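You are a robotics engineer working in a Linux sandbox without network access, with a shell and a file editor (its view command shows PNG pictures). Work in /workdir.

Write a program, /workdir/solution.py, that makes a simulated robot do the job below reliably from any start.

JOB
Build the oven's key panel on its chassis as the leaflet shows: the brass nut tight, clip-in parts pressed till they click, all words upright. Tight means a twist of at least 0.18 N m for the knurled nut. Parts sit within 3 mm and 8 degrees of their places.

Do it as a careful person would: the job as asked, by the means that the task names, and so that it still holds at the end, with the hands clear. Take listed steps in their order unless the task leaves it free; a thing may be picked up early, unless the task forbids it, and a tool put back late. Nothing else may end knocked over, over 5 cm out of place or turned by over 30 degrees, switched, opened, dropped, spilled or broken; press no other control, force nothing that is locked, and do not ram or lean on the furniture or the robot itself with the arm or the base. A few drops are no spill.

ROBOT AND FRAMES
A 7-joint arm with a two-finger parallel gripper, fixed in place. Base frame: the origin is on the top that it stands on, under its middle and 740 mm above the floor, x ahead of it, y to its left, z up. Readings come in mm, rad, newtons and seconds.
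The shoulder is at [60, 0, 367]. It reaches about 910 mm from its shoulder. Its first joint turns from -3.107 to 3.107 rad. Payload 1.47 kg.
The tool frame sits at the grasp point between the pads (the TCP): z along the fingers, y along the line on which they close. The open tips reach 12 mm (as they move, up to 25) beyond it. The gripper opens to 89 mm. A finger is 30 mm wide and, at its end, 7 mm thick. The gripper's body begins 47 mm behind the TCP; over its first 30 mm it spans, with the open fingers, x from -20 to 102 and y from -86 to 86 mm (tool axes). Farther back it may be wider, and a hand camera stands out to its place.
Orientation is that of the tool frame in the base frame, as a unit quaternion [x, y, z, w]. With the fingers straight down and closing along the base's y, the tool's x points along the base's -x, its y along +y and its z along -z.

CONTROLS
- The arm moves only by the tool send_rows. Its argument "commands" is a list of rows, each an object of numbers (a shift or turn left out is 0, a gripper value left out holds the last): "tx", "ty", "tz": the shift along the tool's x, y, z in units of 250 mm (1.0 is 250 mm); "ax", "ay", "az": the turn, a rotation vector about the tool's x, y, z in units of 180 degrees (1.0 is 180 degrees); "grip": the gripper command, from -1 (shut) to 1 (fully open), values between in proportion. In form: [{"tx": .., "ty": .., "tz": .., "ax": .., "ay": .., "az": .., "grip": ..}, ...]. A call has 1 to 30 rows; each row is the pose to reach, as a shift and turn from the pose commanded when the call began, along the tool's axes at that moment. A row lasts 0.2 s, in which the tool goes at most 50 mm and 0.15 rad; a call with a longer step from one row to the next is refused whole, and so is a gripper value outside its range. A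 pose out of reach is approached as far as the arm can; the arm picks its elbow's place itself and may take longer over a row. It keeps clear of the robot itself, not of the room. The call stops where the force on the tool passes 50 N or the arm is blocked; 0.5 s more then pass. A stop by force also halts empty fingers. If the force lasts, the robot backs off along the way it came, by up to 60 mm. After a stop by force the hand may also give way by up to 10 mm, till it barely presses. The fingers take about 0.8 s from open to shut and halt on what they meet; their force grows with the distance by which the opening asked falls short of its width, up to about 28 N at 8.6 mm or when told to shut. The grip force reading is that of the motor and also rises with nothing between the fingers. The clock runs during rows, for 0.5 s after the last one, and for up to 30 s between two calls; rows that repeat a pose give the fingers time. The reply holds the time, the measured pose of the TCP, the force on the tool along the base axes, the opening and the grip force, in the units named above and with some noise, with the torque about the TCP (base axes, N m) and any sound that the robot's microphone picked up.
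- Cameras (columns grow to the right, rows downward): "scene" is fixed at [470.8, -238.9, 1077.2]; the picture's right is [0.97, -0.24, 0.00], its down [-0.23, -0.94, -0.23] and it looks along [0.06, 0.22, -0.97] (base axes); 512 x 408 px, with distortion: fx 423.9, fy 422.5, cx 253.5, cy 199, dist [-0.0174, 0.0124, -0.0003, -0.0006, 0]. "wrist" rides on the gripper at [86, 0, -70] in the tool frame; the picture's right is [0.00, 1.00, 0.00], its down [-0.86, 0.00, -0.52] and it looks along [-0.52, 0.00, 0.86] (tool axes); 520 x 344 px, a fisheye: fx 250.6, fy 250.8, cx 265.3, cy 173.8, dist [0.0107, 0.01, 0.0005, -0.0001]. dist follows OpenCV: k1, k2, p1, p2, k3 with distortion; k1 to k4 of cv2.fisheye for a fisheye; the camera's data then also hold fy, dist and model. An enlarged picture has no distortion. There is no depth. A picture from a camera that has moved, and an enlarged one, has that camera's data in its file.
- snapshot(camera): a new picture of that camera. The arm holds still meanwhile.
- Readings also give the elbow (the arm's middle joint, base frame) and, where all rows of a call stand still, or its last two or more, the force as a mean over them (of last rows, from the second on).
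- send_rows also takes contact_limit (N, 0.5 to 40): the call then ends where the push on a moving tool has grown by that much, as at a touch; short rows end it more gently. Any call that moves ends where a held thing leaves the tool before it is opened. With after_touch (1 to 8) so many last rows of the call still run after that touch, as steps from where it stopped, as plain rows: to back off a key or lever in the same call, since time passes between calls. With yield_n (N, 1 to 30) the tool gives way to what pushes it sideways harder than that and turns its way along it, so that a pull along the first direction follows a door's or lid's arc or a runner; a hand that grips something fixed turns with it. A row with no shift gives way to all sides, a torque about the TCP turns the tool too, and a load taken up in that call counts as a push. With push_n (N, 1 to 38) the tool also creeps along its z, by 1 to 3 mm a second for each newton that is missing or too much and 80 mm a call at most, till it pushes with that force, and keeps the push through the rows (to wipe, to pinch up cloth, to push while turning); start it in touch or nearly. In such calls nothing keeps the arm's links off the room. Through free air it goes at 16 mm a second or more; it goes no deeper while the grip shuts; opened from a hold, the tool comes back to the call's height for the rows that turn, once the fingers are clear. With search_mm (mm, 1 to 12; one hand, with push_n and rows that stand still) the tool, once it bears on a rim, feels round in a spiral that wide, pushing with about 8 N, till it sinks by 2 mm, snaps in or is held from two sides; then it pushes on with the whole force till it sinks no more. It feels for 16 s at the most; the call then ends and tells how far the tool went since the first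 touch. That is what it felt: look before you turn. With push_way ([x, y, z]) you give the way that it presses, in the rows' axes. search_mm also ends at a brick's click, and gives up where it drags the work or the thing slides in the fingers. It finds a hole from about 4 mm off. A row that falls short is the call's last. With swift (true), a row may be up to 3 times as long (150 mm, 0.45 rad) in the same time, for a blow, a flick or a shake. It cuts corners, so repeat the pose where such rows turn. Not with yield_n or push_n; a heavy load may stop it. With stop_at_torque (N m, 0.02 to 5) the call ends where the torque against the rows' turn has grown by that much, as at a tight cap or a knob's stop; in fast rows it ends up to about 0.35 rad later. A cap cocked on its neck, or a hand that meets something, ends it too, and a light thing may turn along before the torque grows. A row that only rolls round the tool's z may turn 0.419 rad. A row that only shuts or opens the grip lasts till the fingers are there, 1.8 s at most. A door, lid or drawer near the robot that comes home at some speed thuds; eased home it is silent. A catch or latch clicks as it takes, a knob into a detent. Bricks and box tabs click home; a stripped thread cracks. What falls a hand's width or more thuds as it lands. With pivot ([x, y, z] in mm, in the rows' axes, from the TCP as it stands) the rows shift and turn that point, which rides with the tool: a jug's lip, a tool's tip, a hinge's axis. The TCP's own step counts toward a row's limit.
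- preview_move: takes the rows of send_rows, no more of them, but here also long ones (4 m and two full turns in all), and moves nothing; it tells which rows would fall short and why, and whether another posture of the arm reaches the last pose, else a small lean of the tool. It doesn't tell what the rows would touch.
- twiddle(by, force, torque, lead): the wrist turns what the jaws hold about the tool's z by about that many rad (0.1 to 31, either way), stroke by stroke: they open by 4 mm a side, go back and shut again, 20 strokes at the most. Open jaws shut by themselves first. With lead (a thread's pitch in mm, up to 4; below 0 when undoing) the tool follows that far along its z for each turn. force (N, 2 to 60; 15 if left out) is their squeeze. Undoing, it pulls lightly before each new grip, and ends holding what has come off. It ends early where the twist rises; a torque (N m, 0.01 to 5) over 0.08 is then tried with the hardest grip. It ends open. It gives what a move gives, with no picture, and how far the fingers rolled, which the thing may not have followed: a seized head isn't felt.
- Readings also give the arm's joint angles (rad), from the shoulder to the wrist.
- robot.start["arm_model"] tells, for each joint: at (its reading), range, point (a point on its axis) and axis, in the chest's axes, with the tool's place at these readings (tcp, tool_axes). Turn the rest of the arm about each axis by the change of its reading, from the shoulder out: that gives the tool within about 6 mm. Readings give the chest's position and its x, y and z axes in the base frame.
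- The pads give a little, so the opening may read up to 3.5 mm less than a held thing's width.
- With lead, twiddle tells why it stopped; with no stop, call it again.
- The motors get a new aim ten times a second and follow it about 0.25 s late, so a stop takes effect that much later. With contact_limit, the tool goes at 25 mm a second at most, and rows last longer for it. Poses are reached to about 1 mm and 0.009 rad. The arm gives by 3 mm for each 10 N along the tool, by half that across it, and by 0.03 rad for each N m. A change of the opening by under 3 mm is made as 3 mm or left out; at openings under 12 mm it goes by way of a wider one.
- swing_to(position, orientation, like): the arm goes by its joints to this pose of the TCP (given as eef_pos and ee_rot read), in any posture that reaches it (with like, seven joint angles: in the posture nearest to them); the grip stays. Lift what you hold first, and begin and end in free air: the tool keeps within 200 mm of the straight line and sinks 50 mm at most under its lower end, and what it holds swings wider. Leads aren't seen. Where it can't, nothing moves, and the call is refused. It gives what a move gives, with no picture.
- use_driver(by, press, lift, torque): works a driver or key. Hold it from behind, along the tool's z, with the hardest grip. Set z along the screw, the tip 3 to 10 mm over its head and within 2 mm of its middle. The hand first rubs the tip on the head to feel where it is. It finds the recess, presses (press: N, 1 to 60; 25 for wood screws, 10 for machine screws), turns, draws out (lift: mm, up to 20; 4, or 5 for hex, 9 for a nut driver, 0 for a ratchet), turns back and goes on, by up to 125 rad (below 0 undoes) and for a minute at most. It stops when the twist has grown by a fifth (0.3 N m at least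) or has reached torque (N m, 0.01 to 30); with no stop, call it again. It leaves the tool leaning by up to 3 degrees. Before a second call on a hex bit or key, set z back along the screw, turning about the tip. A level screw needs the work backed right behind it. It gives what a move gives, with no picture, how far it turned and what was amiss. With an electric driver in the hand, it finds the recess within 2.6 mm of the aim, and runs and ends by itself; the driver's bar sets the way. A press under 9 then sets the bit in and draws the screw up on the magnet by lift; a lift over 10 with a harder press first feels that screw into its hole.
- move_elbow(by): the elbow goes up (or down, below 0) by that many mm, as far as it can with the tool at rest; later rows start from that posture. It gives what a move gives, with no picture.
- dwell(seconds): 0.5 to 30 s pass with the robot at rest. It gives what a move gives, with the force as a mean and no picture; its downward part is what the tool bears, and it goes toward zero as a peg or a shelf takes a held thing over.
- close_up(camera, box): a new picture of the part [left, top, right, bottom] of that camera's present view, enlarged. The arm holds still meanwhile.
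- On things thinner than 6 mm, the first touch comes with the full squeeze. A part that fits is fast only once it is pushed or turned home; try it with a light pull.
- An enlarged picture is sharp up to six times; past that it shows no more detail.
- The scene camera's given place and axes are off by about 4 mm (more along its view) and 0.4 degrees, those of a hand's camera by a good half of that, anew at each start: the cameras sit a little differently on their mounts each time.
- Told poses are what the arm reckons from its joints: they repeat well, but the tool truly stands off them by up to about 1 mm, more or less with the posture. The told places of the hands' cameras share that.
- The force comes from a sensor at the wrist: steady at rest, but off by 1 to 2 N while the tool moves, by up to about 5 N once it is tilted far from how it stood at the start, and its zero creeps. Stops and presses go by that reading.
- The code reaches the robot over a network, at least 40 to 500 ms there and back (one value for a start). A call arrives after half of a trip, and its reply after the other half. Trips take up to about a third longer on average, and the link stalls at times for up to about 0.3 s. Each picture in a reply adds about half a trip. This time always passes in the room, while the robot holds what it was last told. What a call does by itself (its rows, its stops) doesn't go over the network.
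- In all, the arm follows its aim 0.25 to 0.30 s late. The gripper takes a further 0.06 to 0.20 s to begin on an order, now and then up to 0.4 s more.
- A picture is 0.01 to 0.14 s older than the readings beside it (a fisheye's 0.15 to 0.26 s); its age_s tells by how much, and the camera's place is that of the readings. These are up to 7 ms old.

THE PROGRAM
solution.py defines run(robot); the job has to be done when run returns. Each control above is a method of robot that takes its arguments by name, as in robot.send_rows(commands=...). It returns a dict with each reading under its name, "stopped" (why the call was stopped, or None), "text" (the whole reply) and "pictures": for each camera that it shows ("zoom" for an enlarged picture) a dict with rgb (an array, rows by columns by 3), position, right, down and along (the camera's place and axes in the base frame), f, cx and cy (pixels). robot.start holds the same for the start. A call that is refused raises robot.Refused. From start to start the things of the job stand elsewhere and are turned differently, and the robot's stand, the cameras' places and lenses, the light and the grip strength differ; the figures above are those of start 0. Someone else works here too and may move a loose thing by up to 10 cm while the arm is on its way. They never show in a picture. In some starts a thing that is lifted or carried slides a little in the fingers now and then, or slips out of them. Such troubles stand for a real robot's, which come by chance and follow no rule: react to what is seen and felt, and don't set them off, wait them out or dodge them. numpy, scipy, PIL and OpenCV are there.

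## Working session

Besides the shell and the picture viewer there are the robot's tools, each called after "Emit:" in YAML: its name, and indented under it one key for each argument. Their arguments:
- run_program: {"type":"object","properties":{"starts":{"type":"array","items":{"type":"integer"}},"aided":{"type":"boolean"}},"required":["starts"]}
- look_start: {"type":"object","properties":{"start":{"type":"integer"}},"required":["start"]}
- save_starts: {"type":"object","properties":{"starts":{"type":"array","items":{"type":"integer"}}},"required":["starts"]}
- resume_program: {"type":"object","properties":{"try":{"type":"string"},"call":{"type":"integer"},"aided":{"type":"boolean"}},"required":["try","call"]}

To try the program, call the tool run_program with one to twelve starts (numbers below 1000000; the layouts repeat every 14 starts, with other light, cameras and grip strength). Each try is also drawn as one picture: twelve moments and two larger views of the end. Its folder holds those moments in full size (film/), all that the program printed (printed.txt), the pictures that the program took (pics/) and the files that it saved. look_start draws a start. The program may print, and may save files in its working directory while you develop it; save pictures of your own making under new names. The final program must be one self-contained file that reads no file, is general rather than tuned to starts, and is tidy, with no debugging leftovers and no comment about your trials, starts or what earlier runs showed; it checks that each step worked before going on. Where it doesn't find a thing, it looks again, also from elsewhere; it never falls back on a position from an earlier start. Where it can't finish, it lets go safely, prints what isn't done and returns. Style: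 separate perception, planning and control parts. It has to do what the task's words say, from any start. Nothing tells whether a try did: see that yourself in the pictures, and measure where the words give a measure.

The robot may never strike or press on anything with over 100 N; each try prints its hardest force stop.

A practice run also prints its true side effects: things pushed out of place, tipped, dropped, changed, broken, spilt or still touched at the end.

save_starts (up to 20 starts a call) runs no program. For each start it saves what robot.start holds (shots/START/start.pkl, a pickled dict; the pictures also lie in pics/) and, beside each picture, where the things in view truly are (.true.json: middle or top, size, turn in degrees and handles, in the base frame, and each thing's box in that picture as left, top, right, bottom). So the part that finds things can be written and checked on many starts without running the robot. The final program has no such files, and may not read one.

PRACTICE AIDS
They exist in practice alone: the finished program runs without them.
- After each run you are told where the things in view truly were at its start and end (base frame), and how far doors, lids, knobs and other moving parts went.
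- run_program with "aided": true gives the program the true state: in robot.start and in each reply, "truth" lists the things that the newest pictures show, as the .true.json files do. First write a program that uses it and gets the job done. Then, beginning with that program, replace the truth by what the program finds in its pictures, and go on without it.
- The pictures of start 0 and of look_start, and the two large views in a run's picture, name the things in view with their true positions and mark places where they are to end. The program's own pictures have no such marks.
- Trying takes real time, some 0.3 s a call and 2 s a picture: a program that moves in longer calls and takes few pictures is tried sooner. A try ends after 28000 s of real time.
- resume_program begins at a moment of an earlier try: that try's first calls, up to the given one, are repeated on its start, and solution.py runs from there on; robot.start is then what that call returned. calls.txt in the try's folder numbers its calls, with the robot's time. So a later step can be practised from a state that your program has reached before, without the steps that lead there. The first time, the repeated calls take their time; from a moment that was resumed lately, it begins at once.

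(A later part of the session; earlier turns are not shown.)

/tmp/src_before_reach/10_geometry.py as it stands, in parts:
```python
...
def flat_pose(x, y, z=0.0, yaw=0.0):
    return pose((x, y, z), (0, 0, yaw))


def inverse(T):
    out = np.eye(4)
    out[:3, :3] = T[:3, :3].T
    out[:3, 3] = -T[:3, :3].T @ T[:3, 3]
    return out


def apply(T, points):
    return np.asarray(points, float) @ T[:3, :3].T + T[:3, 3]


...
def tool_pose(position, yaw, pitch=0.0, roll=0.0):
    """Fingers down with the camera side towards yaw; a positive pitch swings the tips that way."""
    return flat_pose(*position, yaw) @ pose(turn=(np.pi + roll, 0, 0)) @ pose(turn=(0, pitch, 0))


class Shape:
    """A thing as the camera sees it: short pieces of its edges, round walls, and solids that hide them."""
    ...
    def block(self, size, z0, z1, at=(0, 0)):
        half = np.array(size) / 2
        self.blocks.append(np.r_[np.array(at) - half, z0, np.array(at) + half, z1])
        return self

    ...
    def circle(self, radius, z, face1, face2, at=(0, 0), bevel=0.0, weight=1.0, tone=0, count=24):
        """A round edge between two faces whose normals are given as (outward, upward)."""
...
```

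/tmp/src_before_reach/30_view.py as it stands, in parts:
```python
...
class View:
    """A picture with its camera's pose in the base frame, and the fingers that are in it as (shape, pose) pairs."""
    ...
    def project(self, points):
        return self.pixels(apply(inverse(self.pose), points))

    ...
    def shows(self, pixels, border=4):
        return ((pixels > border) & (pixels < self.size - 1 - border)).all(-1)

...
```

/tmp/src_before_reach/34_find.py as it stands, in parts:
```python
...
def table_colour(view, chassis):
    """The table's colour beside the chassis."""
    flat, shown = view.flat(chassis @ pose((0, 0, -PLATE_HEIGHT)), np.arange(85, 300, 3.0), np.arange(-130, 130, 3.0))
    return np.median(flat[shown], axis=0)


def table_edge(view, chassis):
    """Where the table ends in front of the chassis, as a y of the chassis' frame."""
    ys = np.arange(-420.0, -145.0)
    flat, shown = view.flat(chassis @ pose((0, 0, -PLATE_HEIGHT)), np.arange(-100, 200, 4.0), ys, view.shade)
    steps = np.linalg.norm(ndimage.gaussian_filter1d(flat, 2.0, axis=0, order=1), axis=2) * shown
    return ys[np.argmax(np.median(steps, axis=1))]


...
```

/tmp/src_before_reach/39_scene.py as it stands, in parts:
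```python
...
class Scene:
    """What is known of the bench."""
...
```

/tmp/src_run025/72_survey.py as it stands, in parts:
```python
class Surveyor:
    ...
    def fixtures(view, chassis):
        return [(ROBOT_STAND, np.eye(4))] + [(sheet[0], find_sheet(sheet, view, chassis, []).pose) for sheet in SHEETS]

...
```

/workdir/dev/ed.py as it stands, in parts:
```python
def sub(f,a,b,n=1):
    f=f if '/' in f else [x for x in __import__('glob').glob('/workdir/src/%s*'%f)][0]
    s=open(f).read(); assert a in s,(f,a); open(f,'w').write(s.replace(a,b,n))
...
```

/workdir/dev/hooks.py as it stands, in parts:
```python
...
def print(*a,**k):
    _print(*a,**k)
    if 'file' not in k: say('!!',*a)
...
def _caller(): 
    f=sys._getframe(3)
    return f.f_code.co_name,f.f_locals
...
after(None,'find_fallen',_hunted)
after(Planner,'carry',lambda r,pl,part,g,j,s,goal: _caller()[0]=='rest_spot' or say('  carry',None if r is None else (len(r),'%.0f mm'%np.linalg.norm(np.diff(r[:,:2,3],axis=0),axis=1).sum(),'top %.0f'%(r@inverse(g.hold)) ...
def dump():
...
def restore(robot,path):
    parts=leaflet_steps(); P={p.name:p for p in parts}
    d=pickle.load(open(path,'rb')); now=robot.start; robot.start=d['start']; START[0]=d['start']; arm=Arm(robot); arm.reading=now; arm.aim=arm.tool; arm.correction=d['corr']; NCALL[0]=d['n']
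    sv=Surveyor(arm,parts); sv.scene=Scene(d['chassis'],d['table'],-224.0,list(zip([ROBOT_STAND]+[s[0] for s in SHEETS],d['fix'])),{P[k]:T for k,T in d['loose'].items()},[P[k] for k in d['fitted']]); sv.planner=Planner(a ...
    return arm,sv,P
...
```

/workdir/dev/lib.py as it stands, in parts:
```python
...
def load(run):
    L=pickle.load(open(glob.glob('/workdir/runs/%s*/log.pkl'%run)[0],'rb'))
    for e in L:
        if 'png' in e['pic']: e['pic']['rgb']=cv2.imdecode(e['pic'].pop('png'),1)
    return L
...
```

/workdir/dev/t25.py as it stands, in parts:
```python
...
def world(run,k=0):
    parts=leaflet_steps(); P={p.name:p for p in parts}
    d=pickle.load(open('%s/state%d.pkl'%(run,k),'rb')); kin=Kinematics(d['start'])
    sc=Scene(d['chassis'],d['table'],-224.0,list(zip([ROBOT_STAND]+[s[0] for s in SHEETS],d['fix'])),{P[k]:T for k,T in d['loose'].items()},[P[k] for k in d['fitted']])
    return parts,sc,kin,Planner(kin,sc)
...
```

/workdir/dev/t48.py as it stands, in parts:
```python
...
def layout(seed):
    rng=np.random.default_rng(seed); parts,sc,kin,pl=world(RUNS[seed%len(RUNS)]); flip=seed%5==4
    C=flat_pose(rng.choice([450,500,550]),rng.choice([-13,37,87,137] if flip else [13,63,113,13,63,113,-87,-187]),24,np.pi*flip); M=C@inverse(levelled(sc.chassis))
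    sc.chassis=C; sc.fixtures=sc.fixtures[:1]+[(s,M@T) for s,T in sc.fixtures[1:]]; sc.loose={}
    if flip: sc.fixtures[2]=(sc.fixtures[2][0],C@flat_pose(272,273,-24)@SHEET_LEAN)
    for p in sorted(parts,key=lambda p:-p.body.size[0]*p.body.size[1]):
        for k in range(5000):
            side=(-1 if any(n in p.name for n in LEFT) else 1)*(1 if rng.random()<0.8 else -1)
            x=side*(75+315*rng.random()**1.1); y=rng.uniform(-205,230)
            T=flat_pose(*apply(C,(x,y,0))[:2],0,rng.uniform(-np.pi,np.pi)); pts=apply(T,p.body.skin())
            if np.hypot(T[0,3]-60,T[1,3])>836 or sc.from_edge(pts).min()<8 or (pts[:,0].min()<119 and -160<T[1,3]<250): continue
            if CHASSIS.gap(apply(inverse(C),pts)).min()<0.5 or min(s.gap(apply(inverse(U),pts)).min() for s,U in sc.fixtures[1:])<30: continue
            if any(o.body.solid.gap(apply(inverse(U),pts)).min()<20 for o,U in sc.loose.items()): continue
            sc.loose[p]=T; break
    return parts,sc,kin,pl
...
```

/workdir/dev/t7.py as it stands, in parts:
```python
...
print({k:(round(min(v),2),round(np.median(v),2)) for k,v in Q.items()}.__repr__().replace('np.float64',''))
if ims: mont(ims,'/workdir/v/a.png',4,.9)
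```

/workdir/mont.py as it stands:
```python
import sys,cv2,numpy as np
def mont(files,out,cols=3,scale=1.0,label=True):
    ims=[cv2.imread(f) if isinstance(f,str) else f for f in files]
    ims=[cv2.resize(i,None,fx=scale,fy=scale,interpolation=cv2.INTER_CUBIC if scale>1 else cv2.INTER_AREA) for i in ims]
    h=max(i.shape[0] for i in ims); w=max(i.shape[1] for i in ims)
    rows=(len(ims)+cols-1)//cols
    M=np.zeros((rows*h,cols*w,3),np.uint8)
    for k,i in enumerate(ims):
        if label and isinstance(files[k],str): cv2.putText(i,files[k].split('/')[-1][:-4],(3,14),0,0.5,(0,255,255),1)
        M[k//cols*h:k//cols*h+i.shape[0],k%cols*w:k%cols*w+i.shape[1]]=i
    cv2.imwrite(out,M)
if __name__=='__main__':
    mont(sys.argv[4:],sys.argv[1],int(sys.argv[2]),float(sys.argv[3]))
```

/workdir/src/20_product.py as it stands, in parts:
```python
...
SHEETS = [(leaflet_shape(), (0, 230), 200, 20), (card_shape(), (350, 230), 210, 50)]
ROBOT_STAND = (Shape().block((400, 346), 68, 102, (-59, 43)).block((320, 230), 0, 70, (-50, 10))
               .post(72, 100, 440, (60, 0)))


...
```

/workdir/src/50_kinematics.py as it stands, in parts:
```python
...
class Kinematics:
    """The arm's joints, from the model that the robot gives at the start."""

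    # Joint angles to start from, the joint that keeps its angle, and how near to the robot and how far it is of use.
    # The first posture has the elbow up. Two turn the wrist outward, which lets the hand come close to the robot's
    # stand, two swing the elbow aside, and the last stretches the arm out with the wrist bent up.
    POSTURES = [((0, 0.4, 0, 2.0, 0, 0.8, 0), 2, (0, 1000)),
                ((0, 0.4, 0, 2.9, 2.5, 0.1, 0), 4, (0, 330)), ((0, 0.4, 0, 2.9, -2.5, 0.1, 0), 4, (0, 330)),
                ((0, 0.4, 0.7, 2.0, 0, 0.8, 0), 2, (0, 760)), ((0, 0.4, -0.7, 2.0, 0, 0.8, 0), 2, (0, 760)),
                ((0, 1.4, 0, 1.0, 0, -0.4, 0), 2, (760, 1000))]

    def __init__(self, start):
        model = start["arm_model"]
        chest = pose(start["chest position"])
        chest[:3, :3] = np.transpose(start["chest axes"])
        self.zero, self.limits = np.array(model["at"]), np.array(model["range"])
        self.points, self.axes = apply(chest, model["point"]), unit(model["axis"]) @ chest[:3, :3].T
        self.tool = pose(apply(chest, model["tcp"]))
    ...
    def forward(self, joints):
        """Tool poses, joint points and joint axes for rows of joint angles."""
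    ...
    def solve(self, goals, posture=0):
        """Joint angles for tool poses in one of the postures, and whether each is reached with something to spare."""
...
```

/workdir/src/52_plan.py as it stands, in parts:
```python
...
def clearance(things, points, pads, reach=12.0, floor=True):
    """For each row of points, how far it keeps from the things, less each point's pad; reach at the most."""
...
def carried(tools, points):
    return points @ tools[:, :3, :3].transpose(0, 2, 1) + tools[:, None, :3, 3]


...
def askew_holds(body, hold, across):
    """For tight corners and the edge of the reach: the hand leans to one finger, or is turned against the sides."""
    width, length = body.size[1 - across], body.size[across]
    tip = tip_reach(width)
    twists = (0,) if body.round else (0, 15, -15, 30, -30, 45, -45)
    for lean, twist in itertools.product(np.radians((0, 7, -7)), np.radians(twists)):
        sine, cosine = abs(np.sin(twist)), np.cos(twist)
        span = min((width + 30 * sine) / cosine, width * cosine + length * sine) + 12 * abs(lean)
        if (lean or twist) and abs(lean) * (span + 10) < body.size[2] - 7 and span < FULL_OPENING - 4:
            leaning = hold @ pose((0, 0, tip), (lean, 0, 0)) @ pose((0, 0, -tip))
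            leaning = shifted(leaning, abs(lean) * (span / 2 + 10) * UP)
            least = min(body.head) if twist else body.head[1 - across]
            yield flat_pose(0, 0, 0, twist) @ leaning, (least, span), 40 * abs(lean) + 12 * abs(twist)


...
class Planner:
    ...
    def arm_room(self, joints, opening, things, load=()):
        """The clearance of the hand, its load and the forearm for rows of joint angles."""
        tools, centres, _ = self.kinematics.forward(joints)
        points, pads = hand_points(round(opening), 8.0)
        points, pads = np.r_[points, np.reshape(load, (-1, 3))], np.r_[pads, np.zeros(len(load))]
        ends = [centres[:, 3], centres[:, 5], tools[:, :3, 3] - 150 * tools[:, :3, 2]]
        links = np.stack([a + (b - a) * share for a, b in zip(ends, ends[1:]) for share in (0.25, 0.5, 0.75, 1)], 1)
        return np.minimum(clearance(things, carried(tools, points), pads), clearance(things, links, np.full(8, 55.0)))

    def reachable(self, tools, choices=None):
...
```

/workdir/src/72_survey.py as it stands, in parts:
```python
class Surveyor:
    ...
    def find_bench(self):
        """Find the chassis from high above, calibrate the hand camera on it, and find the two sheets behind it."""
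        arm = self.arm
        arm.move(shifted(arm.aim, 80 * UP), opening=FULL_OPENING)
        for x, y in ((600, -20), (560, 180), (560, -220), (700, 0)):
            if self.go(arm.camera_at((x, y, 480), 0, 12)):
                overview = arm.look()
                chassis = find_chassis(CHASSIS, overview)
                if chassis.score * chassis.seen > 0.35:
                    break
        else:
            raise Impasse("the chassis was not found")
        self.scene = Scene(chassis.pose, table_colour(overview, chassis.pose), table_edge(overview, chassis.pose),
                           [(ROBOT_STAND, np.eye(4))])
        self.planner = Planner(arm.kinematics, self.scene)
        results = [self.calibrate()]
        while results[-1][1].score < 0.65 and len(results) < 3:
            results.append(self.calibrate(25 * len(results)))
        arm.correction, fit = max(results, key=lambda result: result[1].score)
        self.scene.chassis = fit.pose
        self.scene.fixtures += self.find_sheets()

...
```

View /workdir/runs/029_start1/film.png

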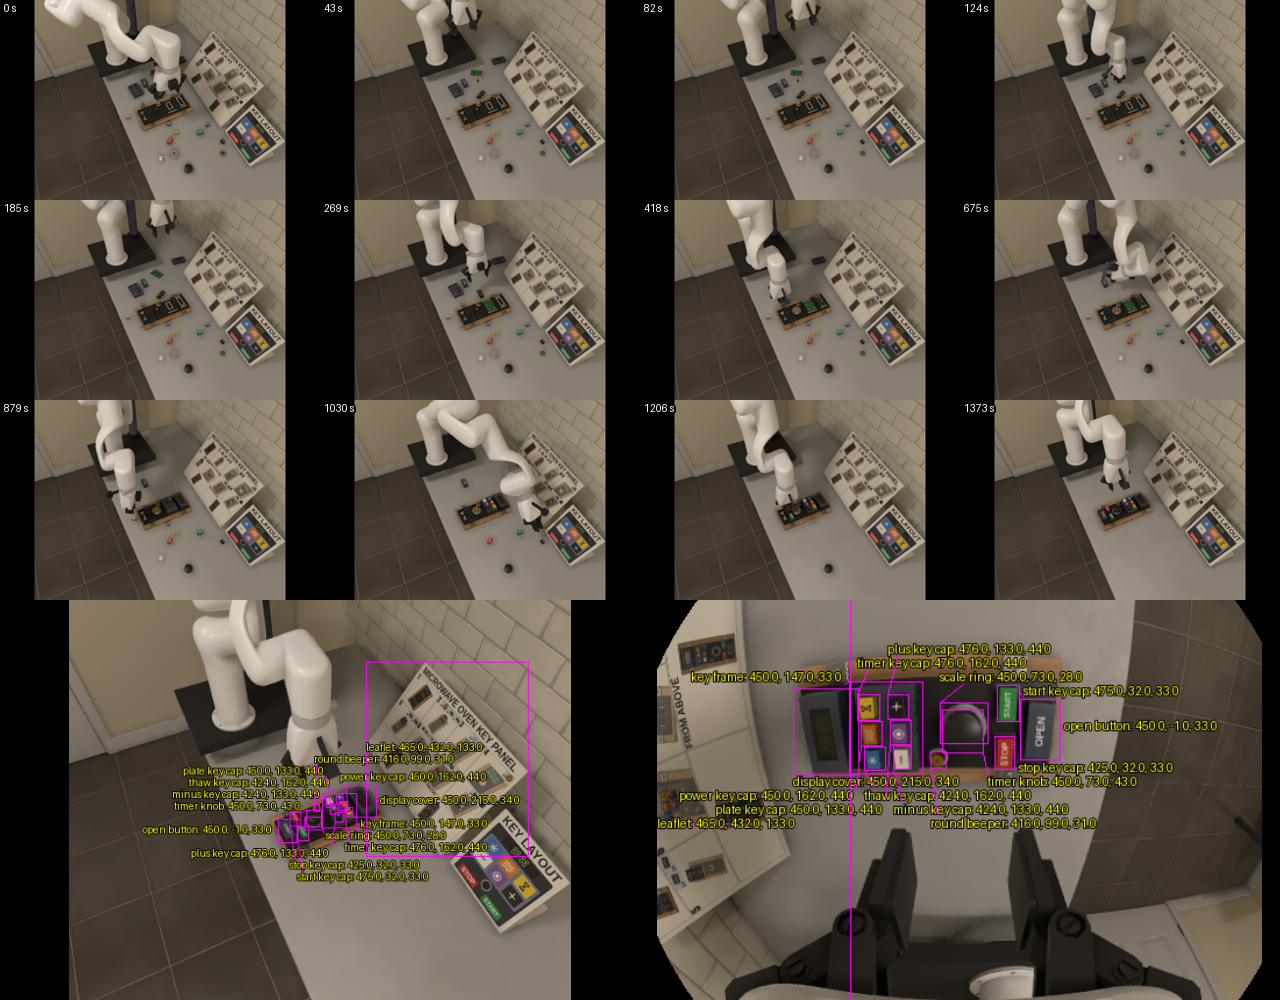

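```bash
cd /workdir && export OMP_NUM_THREADS=1; cat src/30_view.py | sed -n 1,60p; python3 - <<'EOF'
exec(open('/workdir/dev/lib.py').read())
for run in ('029_start1','029_start52','029_start4'):
    L=load(run)
    print([ (i,e['tag']) for i,e in enumerate(L[:18])])
EOF
```

```text
# =============================================================================
# Perception: pictures and the fitting of shapes to them
# =============================================================================

def grain_of(image, blur):
    """Where an image has edges and how they run: (cos, sin) of twice the normal's angle, spread by blur."""
    dx, dy = (cv2.Sobel(image, cv2.CV_32F, order, 1 - order, scale=0.125) for order in (1, 0))
    grain = np.dstack([(dx * dx - dy * dy).sum(2), 2 * (dx * dy).sum(2)])
    power = np.linalg.norm(grain, axis=2, keepdims=True)
    grain *= np.sqrt(power) / (power + 0.01) / (np.sqrt(power) + 0.25)
    return cv2.GaussianBlur(grain, (0, 0), blur) * max(1.0, 0.6 * blur)


class View:
    """A picture with its camera's pose in the base frame, and the fingers that are in it as (shape, pose) pairs."""

    def __init__(self, picture, correction=np.eye(4), hand=()):
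        self.rgb = np.asarray(picture["rgb"], np.float32)
        self.told = np.eye(4)
        self.told[:3, :3] = Rotation.from_matrix(np.c_[picture["right"], picture["down"], picture["along"]]).as_matrix()
        self.told[:3, 3] = picture["position"]
        self.pose = self.told @ correction
        self.focal = np.array([picture["f"], picture.get("fy", picture["f"])], float)
        self.centre = np.array([picture["cx"], picture["cy"]], float)
        self.model, self.dist = picture.get("model"), picture.get("dist")
        self.size = np.array(self.rgb.shape[1::-1])
        self.shade = np.sqrt(self.rgb + 12.0)
        self.hand, self.grain_cache = list(hand), {}

    def grain(self, blur):
        if blur not in self.grain_cache:
            self.grain_cache[blur] = grain_of(cv2.GaussianBlur(self.shade, (0, 0), 0.8), blur)
        return self.grain_cache[blur]

    def pixels(self, points):
        """Pixels of points given in the camera's frame."""
        xy, depth = points[..., :2], points[..., 2:]
        if self.model == "fisheye":
            radius = np.maximum(np.linalg.norm(xy, axis=-1, keepdims=True), 1e-9)
            angle = np.arctan2(radius, depth)
            xy = xy / radius * angle * (1 + sum(k * angle ** (2 * i + 2) for i, k in enumerate(self.dist)))
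        else:
            xy = xy / np.maximum(depth, 1e-3)
            if self.model == "radial":
                square = np.minimum((xy ** 2).sum(-1, keepdims=True), 1.0)
                xy = xy * (1 + self.dist[0] * square + self.dist[1] * square ** 2)
        return xy * self.focal + self.centre

    def project(self, points):
        return self.pixels(apply(inverse(self.pose), points))

    def pixels_per_mm(self, point):
        return self.focal[0] / max(apply(inverse(self.pose), point)[2], 1.0)

    def shows(self, pixels, border=4):
        return ((pixels > border) & (pixels < self.size - 1 - border)).all(-1)

    def sample(self, pixels, image=None):
        image = self.rgb if image is None else image
[(0, 'experiment/find_bench '), (1, 'find_bench/calibrate '), (2, 'find_bench/calibrate '), (3, 'find_bench/calibrate '), (4, 'find_bench/calibrate '), (5, 'find_bench/calibrate '), (6, 'find_bench/find_sheets '), (7, 'survey/scan '), (8, 'survey/scan '), (9, 'survey/scan '), (10, 'survey/scan '), (11, 'survey/scan '), (12, 'survey/scan '), (13, 'survey/scan '), (14, 'survey/scan '), (15, 'survey/scan '), (16, 'survey/scan '), (17, 'survey/scan ')]
[(0, 'experiment/find_bench '), (1, 'find_bench/calibrate '), (2, 'find_bench/calibrate '), (3, 'find_bench/calibrate '), (4, 'find_bench/calibrate '), (5, 'find_bench/find_sheets '), (6, 'survey/scan '), (7, 'survey/scan '), (8, 'survey/scan '), (9, 'survey/scan '), (10, 'survey/scan '), (11, 'survey/scan '), (12, 'survey/scan '), (13, 'survey/scan '), (14, 'survey/scan '), (15, 'survey/scan '), (16, 'survey/scan '), (17, 'survey/scan ')]
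[(0, 'experiment/find_bench '), (1, 'find_bench/calibrate '), (2, 'find_bench/calibrate '), (3, 'find_bench/calibrate '), (4, 'find_bench/calibrate '), (5, 'find_bench/calibrate '), (6, 'find_bench/find_sheets '), (7, 'survey/scan '), (8, 'survey/scan '), (9, 'survey/scan '), (10, 'survey/scan '), (11, 'survey/scan '), (12, 'survey/scan '), (13, 'survey/scan '), (14, 'survey/scan '), (15, 'take/sight beeper'), (16, 'scan_round/scan beeper'), (17, 'take/sight beeper')]
```

```bash
cd /workdir && export OMP_NUM_THREADS=1; cat > dev/t51.py <<'EOF'
exec(open('/workdir/dev/lib.py').read())
ims=[]
for run in sys.argv[1].split(','):
    L=load(run); d=pickle.load(open(glob.glob('/workdir/runs/%s*/state0.pkl'%run)[0],'rb')); C=d['chassis']
    e=L[int(sys.argv[2])] if len(sys.argv)>2 else [e for e in L if 'find_sheets' in e['tag']][0]
    v=View(e['pic'],d['corr']); im=cv2.resize(v.rgb[:,:,::-1].astype('u1'),None,fx=1.4,fy=1.4,interpolation=cv2.INTER_CUBIC)
    for y,c in ((425,(0,255,0)),(475,(0,0,255)),(525,(255,0,0))):
        for p in v.project(apply(C,[(x,y,-24) for x in range(-700,900,25)])): cv2.circle(im,tuple(int(x) for x in p*1.4),1,c,-1)
    cv2.putText(im,run+' %s edge %.0f leaf %.0f'%(C[:2,3].round(),L[-1]['edge'],(inverse(C)@d['fix'][1])[1,3]),(5,15),0,0.5,(0,255,255),1); ims.append(im)
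rows=[np.hstack(ims[i:i+2]) for i in range(0,len(ims),2)]
cv2.imwrite('/workdir/v/a.png',np.vstack(rows))
EOF
python3 dev/t51.py 029_start1/,029_start52,029_start4,029_start9,029_start13,029_start3 2>&1 | tail -3 || true; ls -la v/a.png
```

```text
    L=load(run); d=pickle.load(open(glob.glob('/workdir/runs/%s*/state0.pkl'%run)[0],'rb')); C=d['chassis']
  File "<string>", line 7, in load
IndexError: list index out of range
-rw-r--r-- 1 agent agent 1326916 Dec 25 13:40 v/a.png
```

```bash
cd /workdir && export OMP_NUM_THREADS=1; sed -i "s#'/workdir/runs/%s\*/log.pkl'%run)\[0\]#'/workdir/runs/%s/log.pkl'%run)+glob.glob('/workdir/runs/%s*/log.pkl'%run))[0]#; s#open(glob.glob('/workdir/runs/%s/log#open((glob.glob('/workdir/runs/%s/log#" dev/lib.py; sed -i "s#runs/%s\*/state0#runs/%s/state0#" dev/t51.py; grep -n "def load" -A2 dev/lib.py; python3 dev/t51.py 029_start1,029_start52,029_start4,029_start9,029_start13,029_start3 2>&1 | tail -3
```

```text
6:def load(run):
7-    L=pickle.load(open((glob.glob('/workdir/runs/%s/log.pkl'%run)+glob.glob('/workdir/runs/%s*/log.pkl'%run))[0],'rb'))
8-    for e in L:
```

View /workdir/v/a.png

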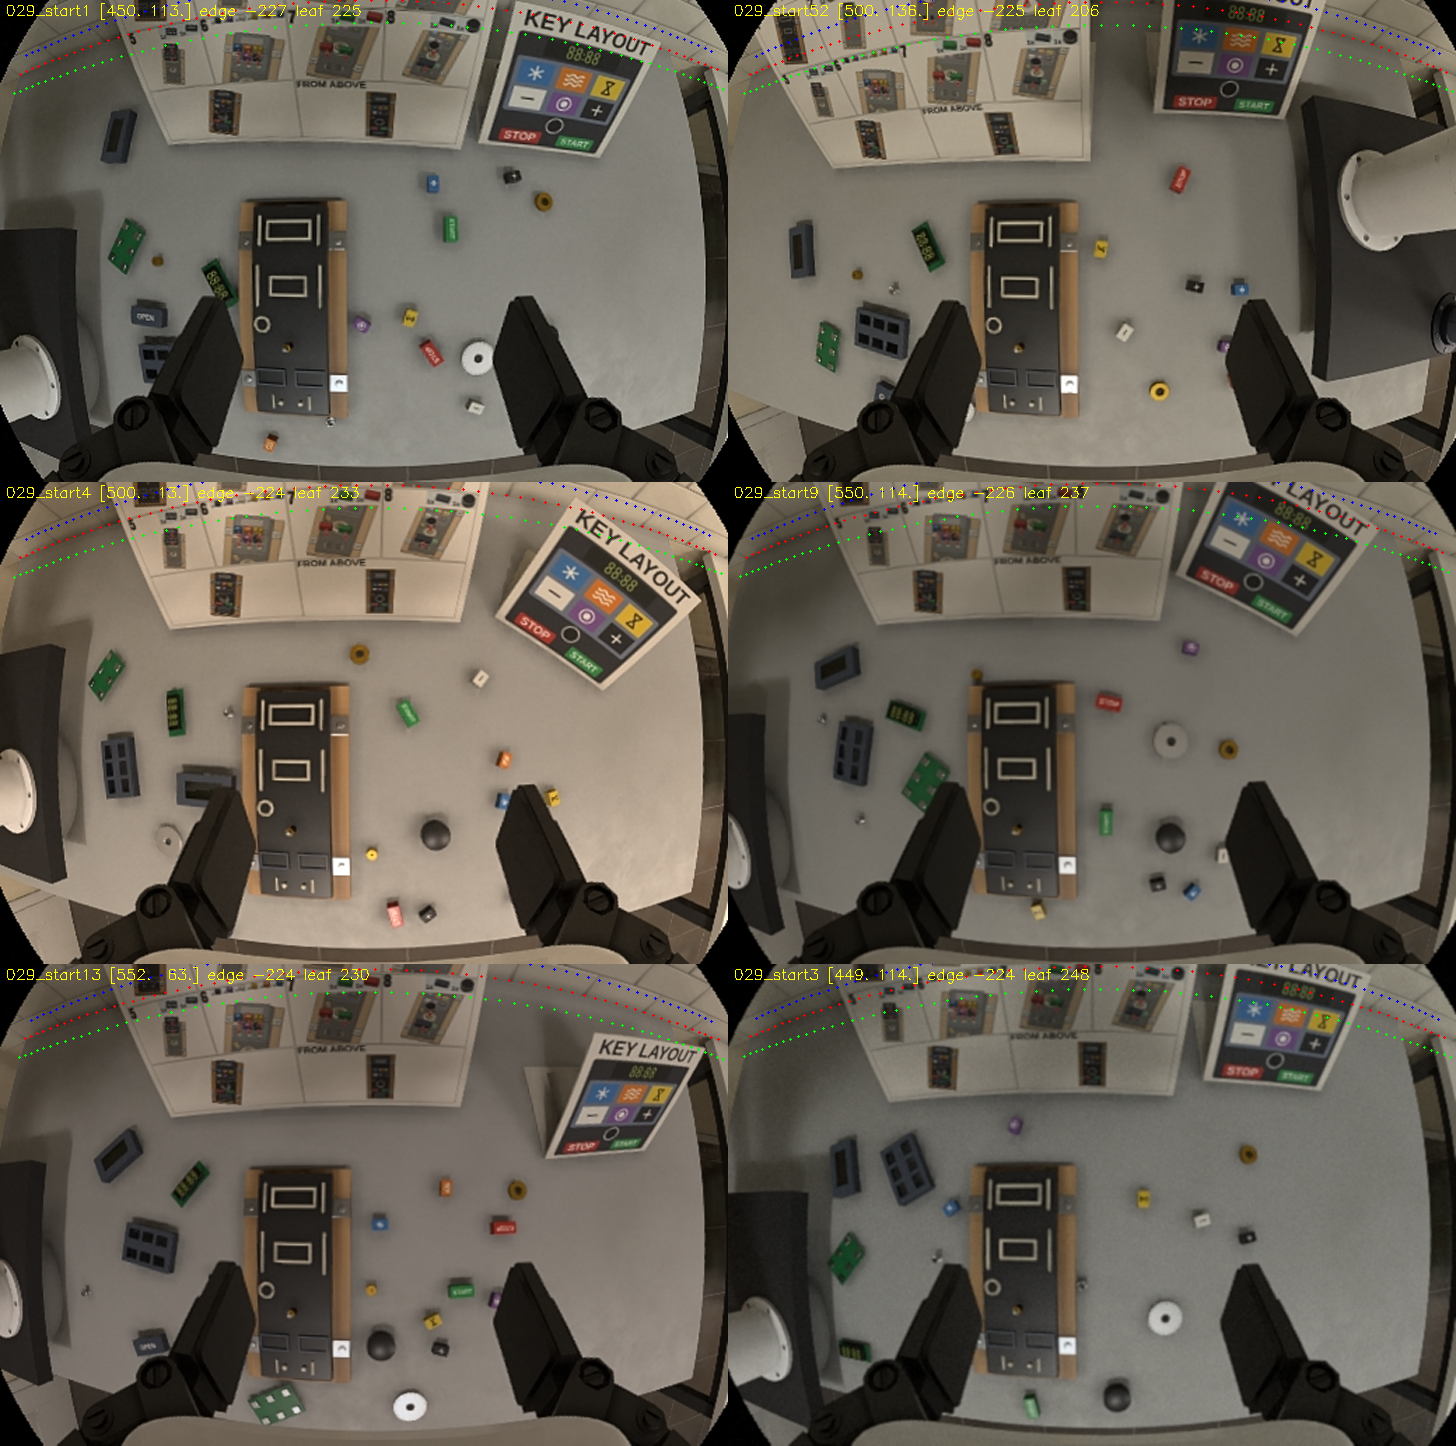

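```bash
cd /workdir && export OMP_NUM_THREADS=1; cat > dev/t52.py <<'EOF'
exec(open('/workdir/dev/lib.py').read())
ims=[]; X,Y,R=eval(sys.argv[1])
picks=[]
for run in ('029_start52','029_start1','029_start3','029_start4','028_start24'):
    L=load(run)
    for e in L:
        v=View(e['pic'],e['corr']); c=apply(inverse(v.pose),np.array([X,Y,130.]))
        if c[2]>50 and v.shows(v.project(np.array([[X,Y,130.]])),10)[0]: picks.append((run,e))
print(len(picks),[(r,e['tag']) for r,e in picks][:20])
import json
from PIL import Image
for s in (0,):
    j=json.load(open('/workdir/start0/pics/000_scene.json')); print(j)
for run,e in picks[:6]:
    v=View(e['pic'],e['corr']); im=v.rgb[:,:,::-1].astype('u1').copy()
    for z in range(100,900,50):
        for p in v.project(np.array([(X+R*np.cos(a),Y+R*np.sin(a),z) for a in np.arange(0,6.28,0.3)])): 
            if abs(p).max()<3000: cv2.circle(im,tuple(int(x) for x in p),1,(0,255,0),-1)
    ims.append(cv2.resize(np.pad(im,((0,520-im.shape[0]),(0,520-im.shape[1]),(0,0))),(520,520)))
while len(ims)%3: ims.append(ims[0]*0)
cv2.imwrite('/workdir/v/a.png',np.vstack([np.hstack(ims[i:i+3]) for i in range(0,len(ims),3)]))
EOF
python3 dev/t52.py '(20,160,20)' 2>&1 | tail -5
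```

```text
2 [('029_start52', 'find_bench/find_sheets '), ('028_start24', 'find_bench ')]
{'position': [470.8, -238.9, 1077.2], 'right': [0.9706, -0.2408, 0.0], 'down': [-0.2344, -0.9445, -0.2301], 'along': [0.0554, 0.2233, -0.9732], 'f': 423.9, 'cx': 253.5, 'cy': 199.0, 'fy': 422.5, 'dist': [-0.0174, 0.0124, -0.0003, -0.0006, 0], 'model': 'radial', 'age_s': 0.124}
```

View /workdir/v/a.png

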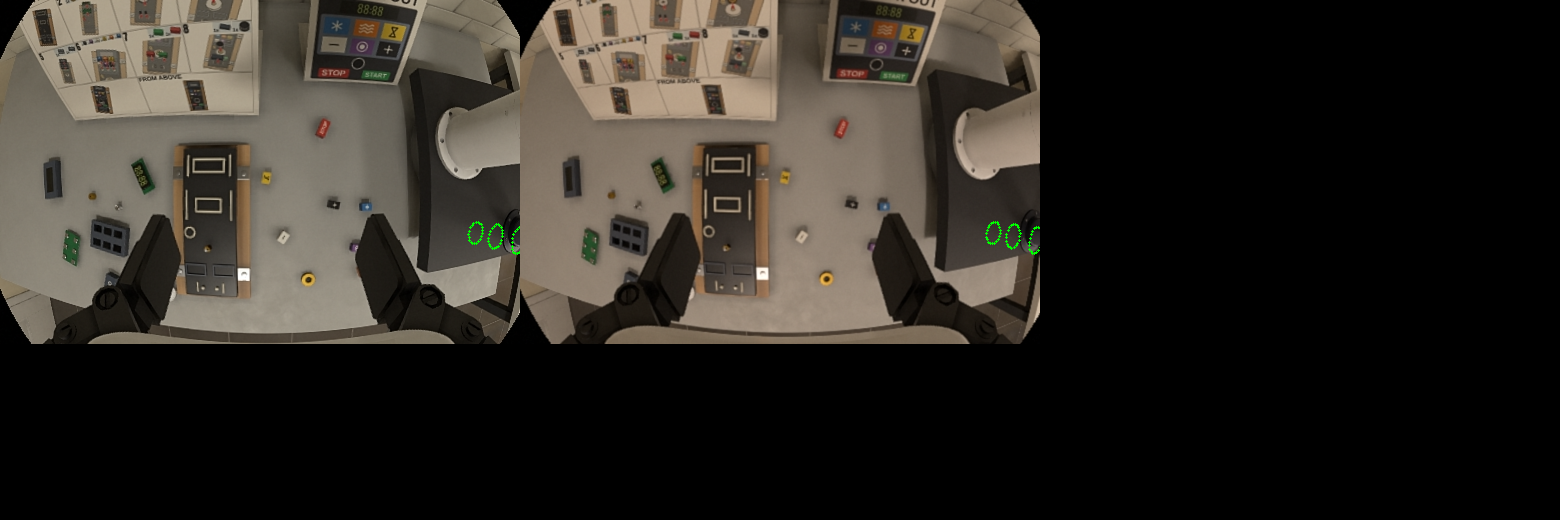

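```bash
cd /workdir && export OMP_NUM_THREADS=1; python3 - <<'EOF'
exec(open('/workdir/dev/lib.py').read())
L=load('029_start52'); e=L[5]; v=View(e['pic'],e['corr'])
G=np.array([(x,y,104.) for x in range(-260,60,2) for y in range(50,260,2)]); px=v.project(G)
for p in ((503,231),(512,212),(513,251),(519,231)): print(p,G[np.argmin(np.linalg.norm(px-p,axis=1))])
im=cv2.resize(v.rgb[170:290,420:,::-1].astype('u1'),None,fx=5,fy=5,interpolation=cv2.INTER_CUBIC)
b=cv2.imread('/workdir/start0/pics/000_scene.png'); c=cv2.imread('/workdir/runs/029_start1/film/06_418s.png')
print(c.shape)
c=cv2.resize(c,(int(c.shape[1]*600/c.shape[0]),600)); b=cv2.resize(b,(int(b.shape[1]*600/b.shape[0]),600))
cv2.imwrite('/workdir/v/a.png',np.hstack([im,c,b]))
EOF
```

```text
(503, 231) [-62. 164. 104.]
(512, 212) [-92. 130. 104.]
(513, 251) [-108.  212.  104.]
(519, 231) [-124.  172.  104.]
(400, 640, 3)
```

View /workdir/v/a.png

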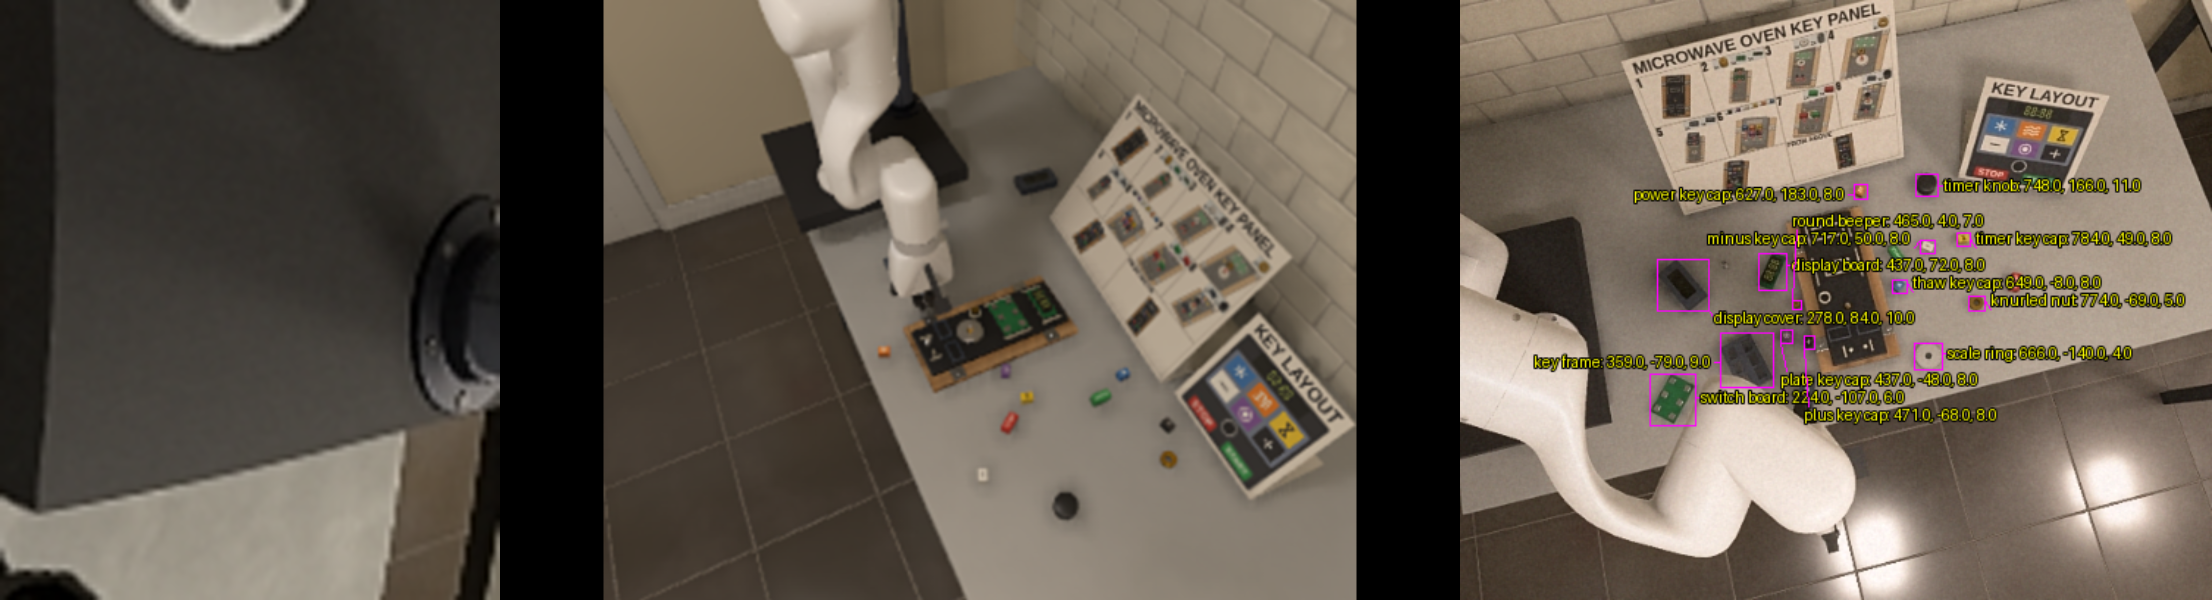

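```bash
cd /workdir && export OMP_NUM_THREADS=1; python3 - <<'EOF'
import sys
__name__='x'
exec(open('/workdir/dev/t25.py').read())
parts,sc,kin,pl=world('/workdir/runs/029_start1',3)
print(kin.limits, kin.axes, kin.zero)
for r in (760,780,800,820,835):
    T=tool_pose((60+r,0,28+(835-r)),0,np.radians(45))
    for post in (0,5):
        j,w=kin.solve(T,post); print(r,post,j,w)
for j6 in (-0.8,-0.4,-0.2,0,0.2):
    t=kin.forward(np.array([[0,1.2,0,1.2,0,j6,0]]))[0][0]; print(j6,t[:3,3],np.degrees(np.arcsin(t[2,0])),t[:3,1])
EOF
```

```text
[[-3.05  3.05]
 [-2.02  2.06]
 [-3.05  3.05]
 [-0.05  3.16]
 [-3.05  3.05]
 [-1.66  3.11]
 [-3.05  3.05]] [[ 0.    0.    1.  ]
 [ 0.91  0.41  0.  ]
 [ 0.26 -0.57  0.78]
 [-0.27  0.73  0.62]
 [ 0.68  0.6  -0.42]
 [-0.67  0.75 -0.  ]
 [ 0.   -0.   -1.  ]] [-1.14  0.68  1.51  2.09 -0.76  1.14 -2.41]
760 0 [[ 0.13  1.09  0.    1.29  1.42 -0.09 -1.33]] [ True]
760 5 [[-0.13  1.09  0.    1.29 -1.42 -0.09  1.33]] [ True]
780 0 [[ 0.11  1.19  0.    1.22  1.07 -0.09 -0.99]] [ True]
780 5 [[-0.11  1.19  0.    1.22 -1.07 -0.09  0.99]] [ True]
800 0 [[ 0.06  1.29  0.    1.14  0.49 -0.08 -0.45]] [ True]
800 5 [[-0.06  1.29  0.    1.14 -0.49 -0.09  0.45]] [ True]
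820 0 [[ 0.    1.43  0.    0.94  0.01 -0.01 -0.01]] [ True]
820 5 [[-0.    1.43  0.    0.94 -0.   -0.01  0.  ]] [ True]
835 0 [[-0.    1.62  0.    0.62  0.    0.12 -0.  ]] [False]
835 5 [[-0.    1.62  0.    0.62  0.    0.12 -0.  ]] [False]
-0.8 [889.5    0.1  292.93] 88.32365765959356 [-0. -1. -0.]
-0.4 [896.62   0.1  190.58] 65.4053475537289 [-0. -1. -0.]
-0.2 [884.84   0.1  140.39] 53.94619169213296 [-0. -1. -0.]
0 [863.32   0.1   93.54] 42.48703581157306 [-0. -1. -0.]
0.2 [832.93   0.1   51.9 ] 31.027879923163148 [-0. -1. -0.]
```

```bash
cd /workdir && python3 - <<'EOF'
exec(open('dev/ed.py').read())
sub('50','((0, 1.4, 0, 1.0, 0, -0.4, 0), 2, (760, 1000))','((0, 1.3, 0, 1.1, 0, 0.0, 0), 4, (760, 1000))')
sub('50','and the last stretches the arm out with the wrist bent up.','and the last stretches the arm out with a straight wrist.')
sub('20','''               .post(72, 100, 440, (60, 0)))
''','''               .post(72, 100, 440, (60, 0)).post(30, 100, 1000, (-105, 170)))
WALL = Shape().block((2400, 100), -30, 1200, (0, 740))    # behind the table; its origin is on the table's front edge
''')
sub('72','''        self.scene = Scene(chassis.pose, table_colour(overview, chassis.pose), table_edge(overview, chassis.pose),
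                           [(ROBOT_STAND, np.eye(4))])
''','''        edge = table_edge(overview, chassis.pose)
        self.scene = Scene(chassis.pose, table_colour(overview, chassis.pose), edge,
                           [(ROBOT_STAND, np.eye(4)), (WALL, chassis.pose @ flat_pose(0, edge))])
''')
sub('52','''        links = np.stack([a + (b - a) * share for a, b in zip(ends, ends[1:]) for share in (0.25, 0.5, 0.75, 1)], 1)
        return np.minimum(clearance(things, carried(tools, points), pads), clearance(things, links, np.full(8, 55.0)))
''','''        links = np.concatenate([np.linspace(a, b, 5, axis=1) for a, b in zip(ends, ends[1:])], 1)
        return np.minimum(clearance(things, carried(tools, points), pads), clearance(things, links, 55.0))
''')
sub('52','40 * abs(lean) + 12 * abs(twist)','40 * abs(lean) + 18 * abs(twist)')
sub('/workdir/dev/hooks.py',"lambda r,pl,part,g,j,s,goal: _caller()[0]=='rest_spot' or","lambda r,pl,part,g,j,s,goal,*a: _caller()[0] in('rest_spot','far_spot') or")
sub('/workdir/dev/hooks.py',"list(zip([ROBOT_STAND]+[s[0] for s in SHEETS],d['fix']))","list(zip([ROBOT_STAND,WALL]+[s[0] for s in SHEETS],d['fix']))")
sub('/workdir/dev/t25.py',"    sc=Scene(d['chassis'],d['table'],-224.0,list(zip([ROBOT_STAND]+[s[0] for s in SHEETS],d['fix']))","    fix=d['fix'] if len(d['fix'])==4 else d['fix'][:1]+[d['chassis']@flat_pose(0,-224)]+d['fix'][1:]\n    sc=Scene(d['chassis'],d['table'],-224.0,list(zip([ROBOT_STAND,WALL]+[s[0] for s in SHEETS],fix))")
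sub('/workdir/dev/t48.py',"sc.fixtures[2]=(sc.fixtures[2][0]","sc.fixtures[3]=(sc.fixtures[3][0]")
EOF
grep -n "def table_edge" -A22 src/*.py; grep -n "fixtures" src/*.py; grep -n "def block" -A8 src/10_geometry.py; cat dev/t44.py | head -30
```

```text
src/34_find.py:67:def table_edge(view, chassis):
src/34_find.py-68-    """Where the table ends in front of the chassis, as a y of the chassis' frame."""
src/34_find.py-69-    ys = np.arange(-420.0, -145.0)
src/34_find.py-70-    flat, shown = view.flat(chassis @ pose((0, 0, -PLATE_HEIGHT)), np.arange(-100, 200, 4.0), ys, view.shade)
src/34_find.py-71-    steps = np.linalg.norm(ndimage.gaussian_filter1d(flat, 2.0, axis=0, order=1), axis=2) * shown
src/34_find.py-72-    return ys[np.argmax(np.median(steps, axis=1))]
src/34_find.py-73-
src/34_find.py-74-
src/34_find.py-75-def colour_misses(part, colours, table, steps):
src/34_find.py-76-    """How far colours are from a part's own, given that light and glare vary."""
src/34_find.py-77-    seen, best = colours / table, np.inf
src/34_find.py-78-    glare = np.linspace(0, 2, steps).reshape((-1,) + (1,) * seen.ndim)
src/34_find.py-79-    for gain in np.geomspace(0.35, 2.6, steps):
src/34_find.py-80-        miss = np.minimum(np.hypot(gain * np.array(part.colour), glare), 250 / table) - seen
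src/34_find.py-81-        miss = 2.5 * np.linalg.norm(miss, axis=-1) / (seen.mean(-1) + 0.5) + 0.18 * glare[..., 0]
src/34_find.py-82-        best = np.minimum(best, miss.min(0) + 0.25 * np.log(gain) ** 2)
src/34_find.py-83-    return best
src/34_find.py-84-
src/34_find.py-85-
src/34_find.py-86-def surface_miss(part, view, place, table):
src/34_find.py-87-    """How unlike the part the picture is where it is posed: in colour, and for a spring in the glint of its coils."""
src/34_find.py-88-    pixels = view.project(apply(place, part.body.outline(-1.9, part.body.deck - 0.5, 1.5)))
src/34_find.py-89-    pixels = pixels[view.shows(pixels)]
src/39_scene.py:9:    fixtures: list                                 # (shape, pose) of what is never moved
src/39_scene.py:13:    def things(self, but=None, fixtures=True):
src/39_scene.py:15:        return ([(CHASSIS, self.chassis)] + self.fixtures * fixtures
src/52_plan.py:355:        gaps = clearance(self.scene.things(part, fixtures=False), tried, 0.0, floor=False)
src/72_survey.py:65:        self.scene.fixtures += self.find_sheets()
src/72_survey.py:95:        covers = [(CHASSIS, self.scene.chassis)] + self.scene.fixtures
109:    def block(self, size, z0, z1, at=(0, 0)):
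110-        half = np.array(size) / 2
111-        self.blocks.append(np.r_[np.array(at) - half, z0, np.array(at) + half, z1])
112-        return self
113-
114-    def post(self, radius, z0, z1, at=(0, 0)):
115-        self.posts.append(np.r_[at, radius, z0, z1])
116-        return self
117-
exec(open('/workdir/dev/t25.py').read().split("if __name__")[0])
import multiprocessing as mp
runs=sorted(glob.glob('/workdir/runs/023_start*'))
def one(seed):
    rng=np.random.default_rng(seed); run=runs[seed%len(runs)]; k=int(rng.choice([0,3,4,6,7,8,9,11,13,14,15,16,17,18])); k=10 if k==3 else k
    parts,sc,kin,pl=world(run,k); part=parts[k]; sc.loose.pop(part,None); body=part.body
    while True:
        turn=[(np.pi/2,0,0),(-np.pi/2,0,0),(0,np.pi/2,0),(np.pi,0,0)][rng.integers(4)]
        if body.size[0]>40 : turn=(np.pi,0,0)
        xy=apply(sc.chassis,(rng.uniform(-200,260),rng.uniform(-170,130),0))*(1,1,0)
        place=shifted(body.on_face(body.on_ground(flat_pose(0,0,0,rng.uniform(0,6.3))@pose(turn=turn))),xy)
        if clearance(sc.things(part),apply(place,body.skin())[None],0.0,floor=False)[0]>8 and np.linalg.norm(xy[:2]-(60,0))<720: break
    sc.loose[part]=place; msg=[]; t=time.time(); job(pl,part,kin.solve(tool_pose((500,0,250),0))[0][0],msg)
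    return '%d %s %s %s up %s %.0fs '%(seed,run[-2:],part.name,xy[:2].round(),place[2,:3].round(),time.time()-t)+' '.join(msg)
if __name__=='__main__':
    with mp.Pool(2) as P:
        for s in P.imap(one,eval(sys.argv[1])): print(s,flush=True)
```

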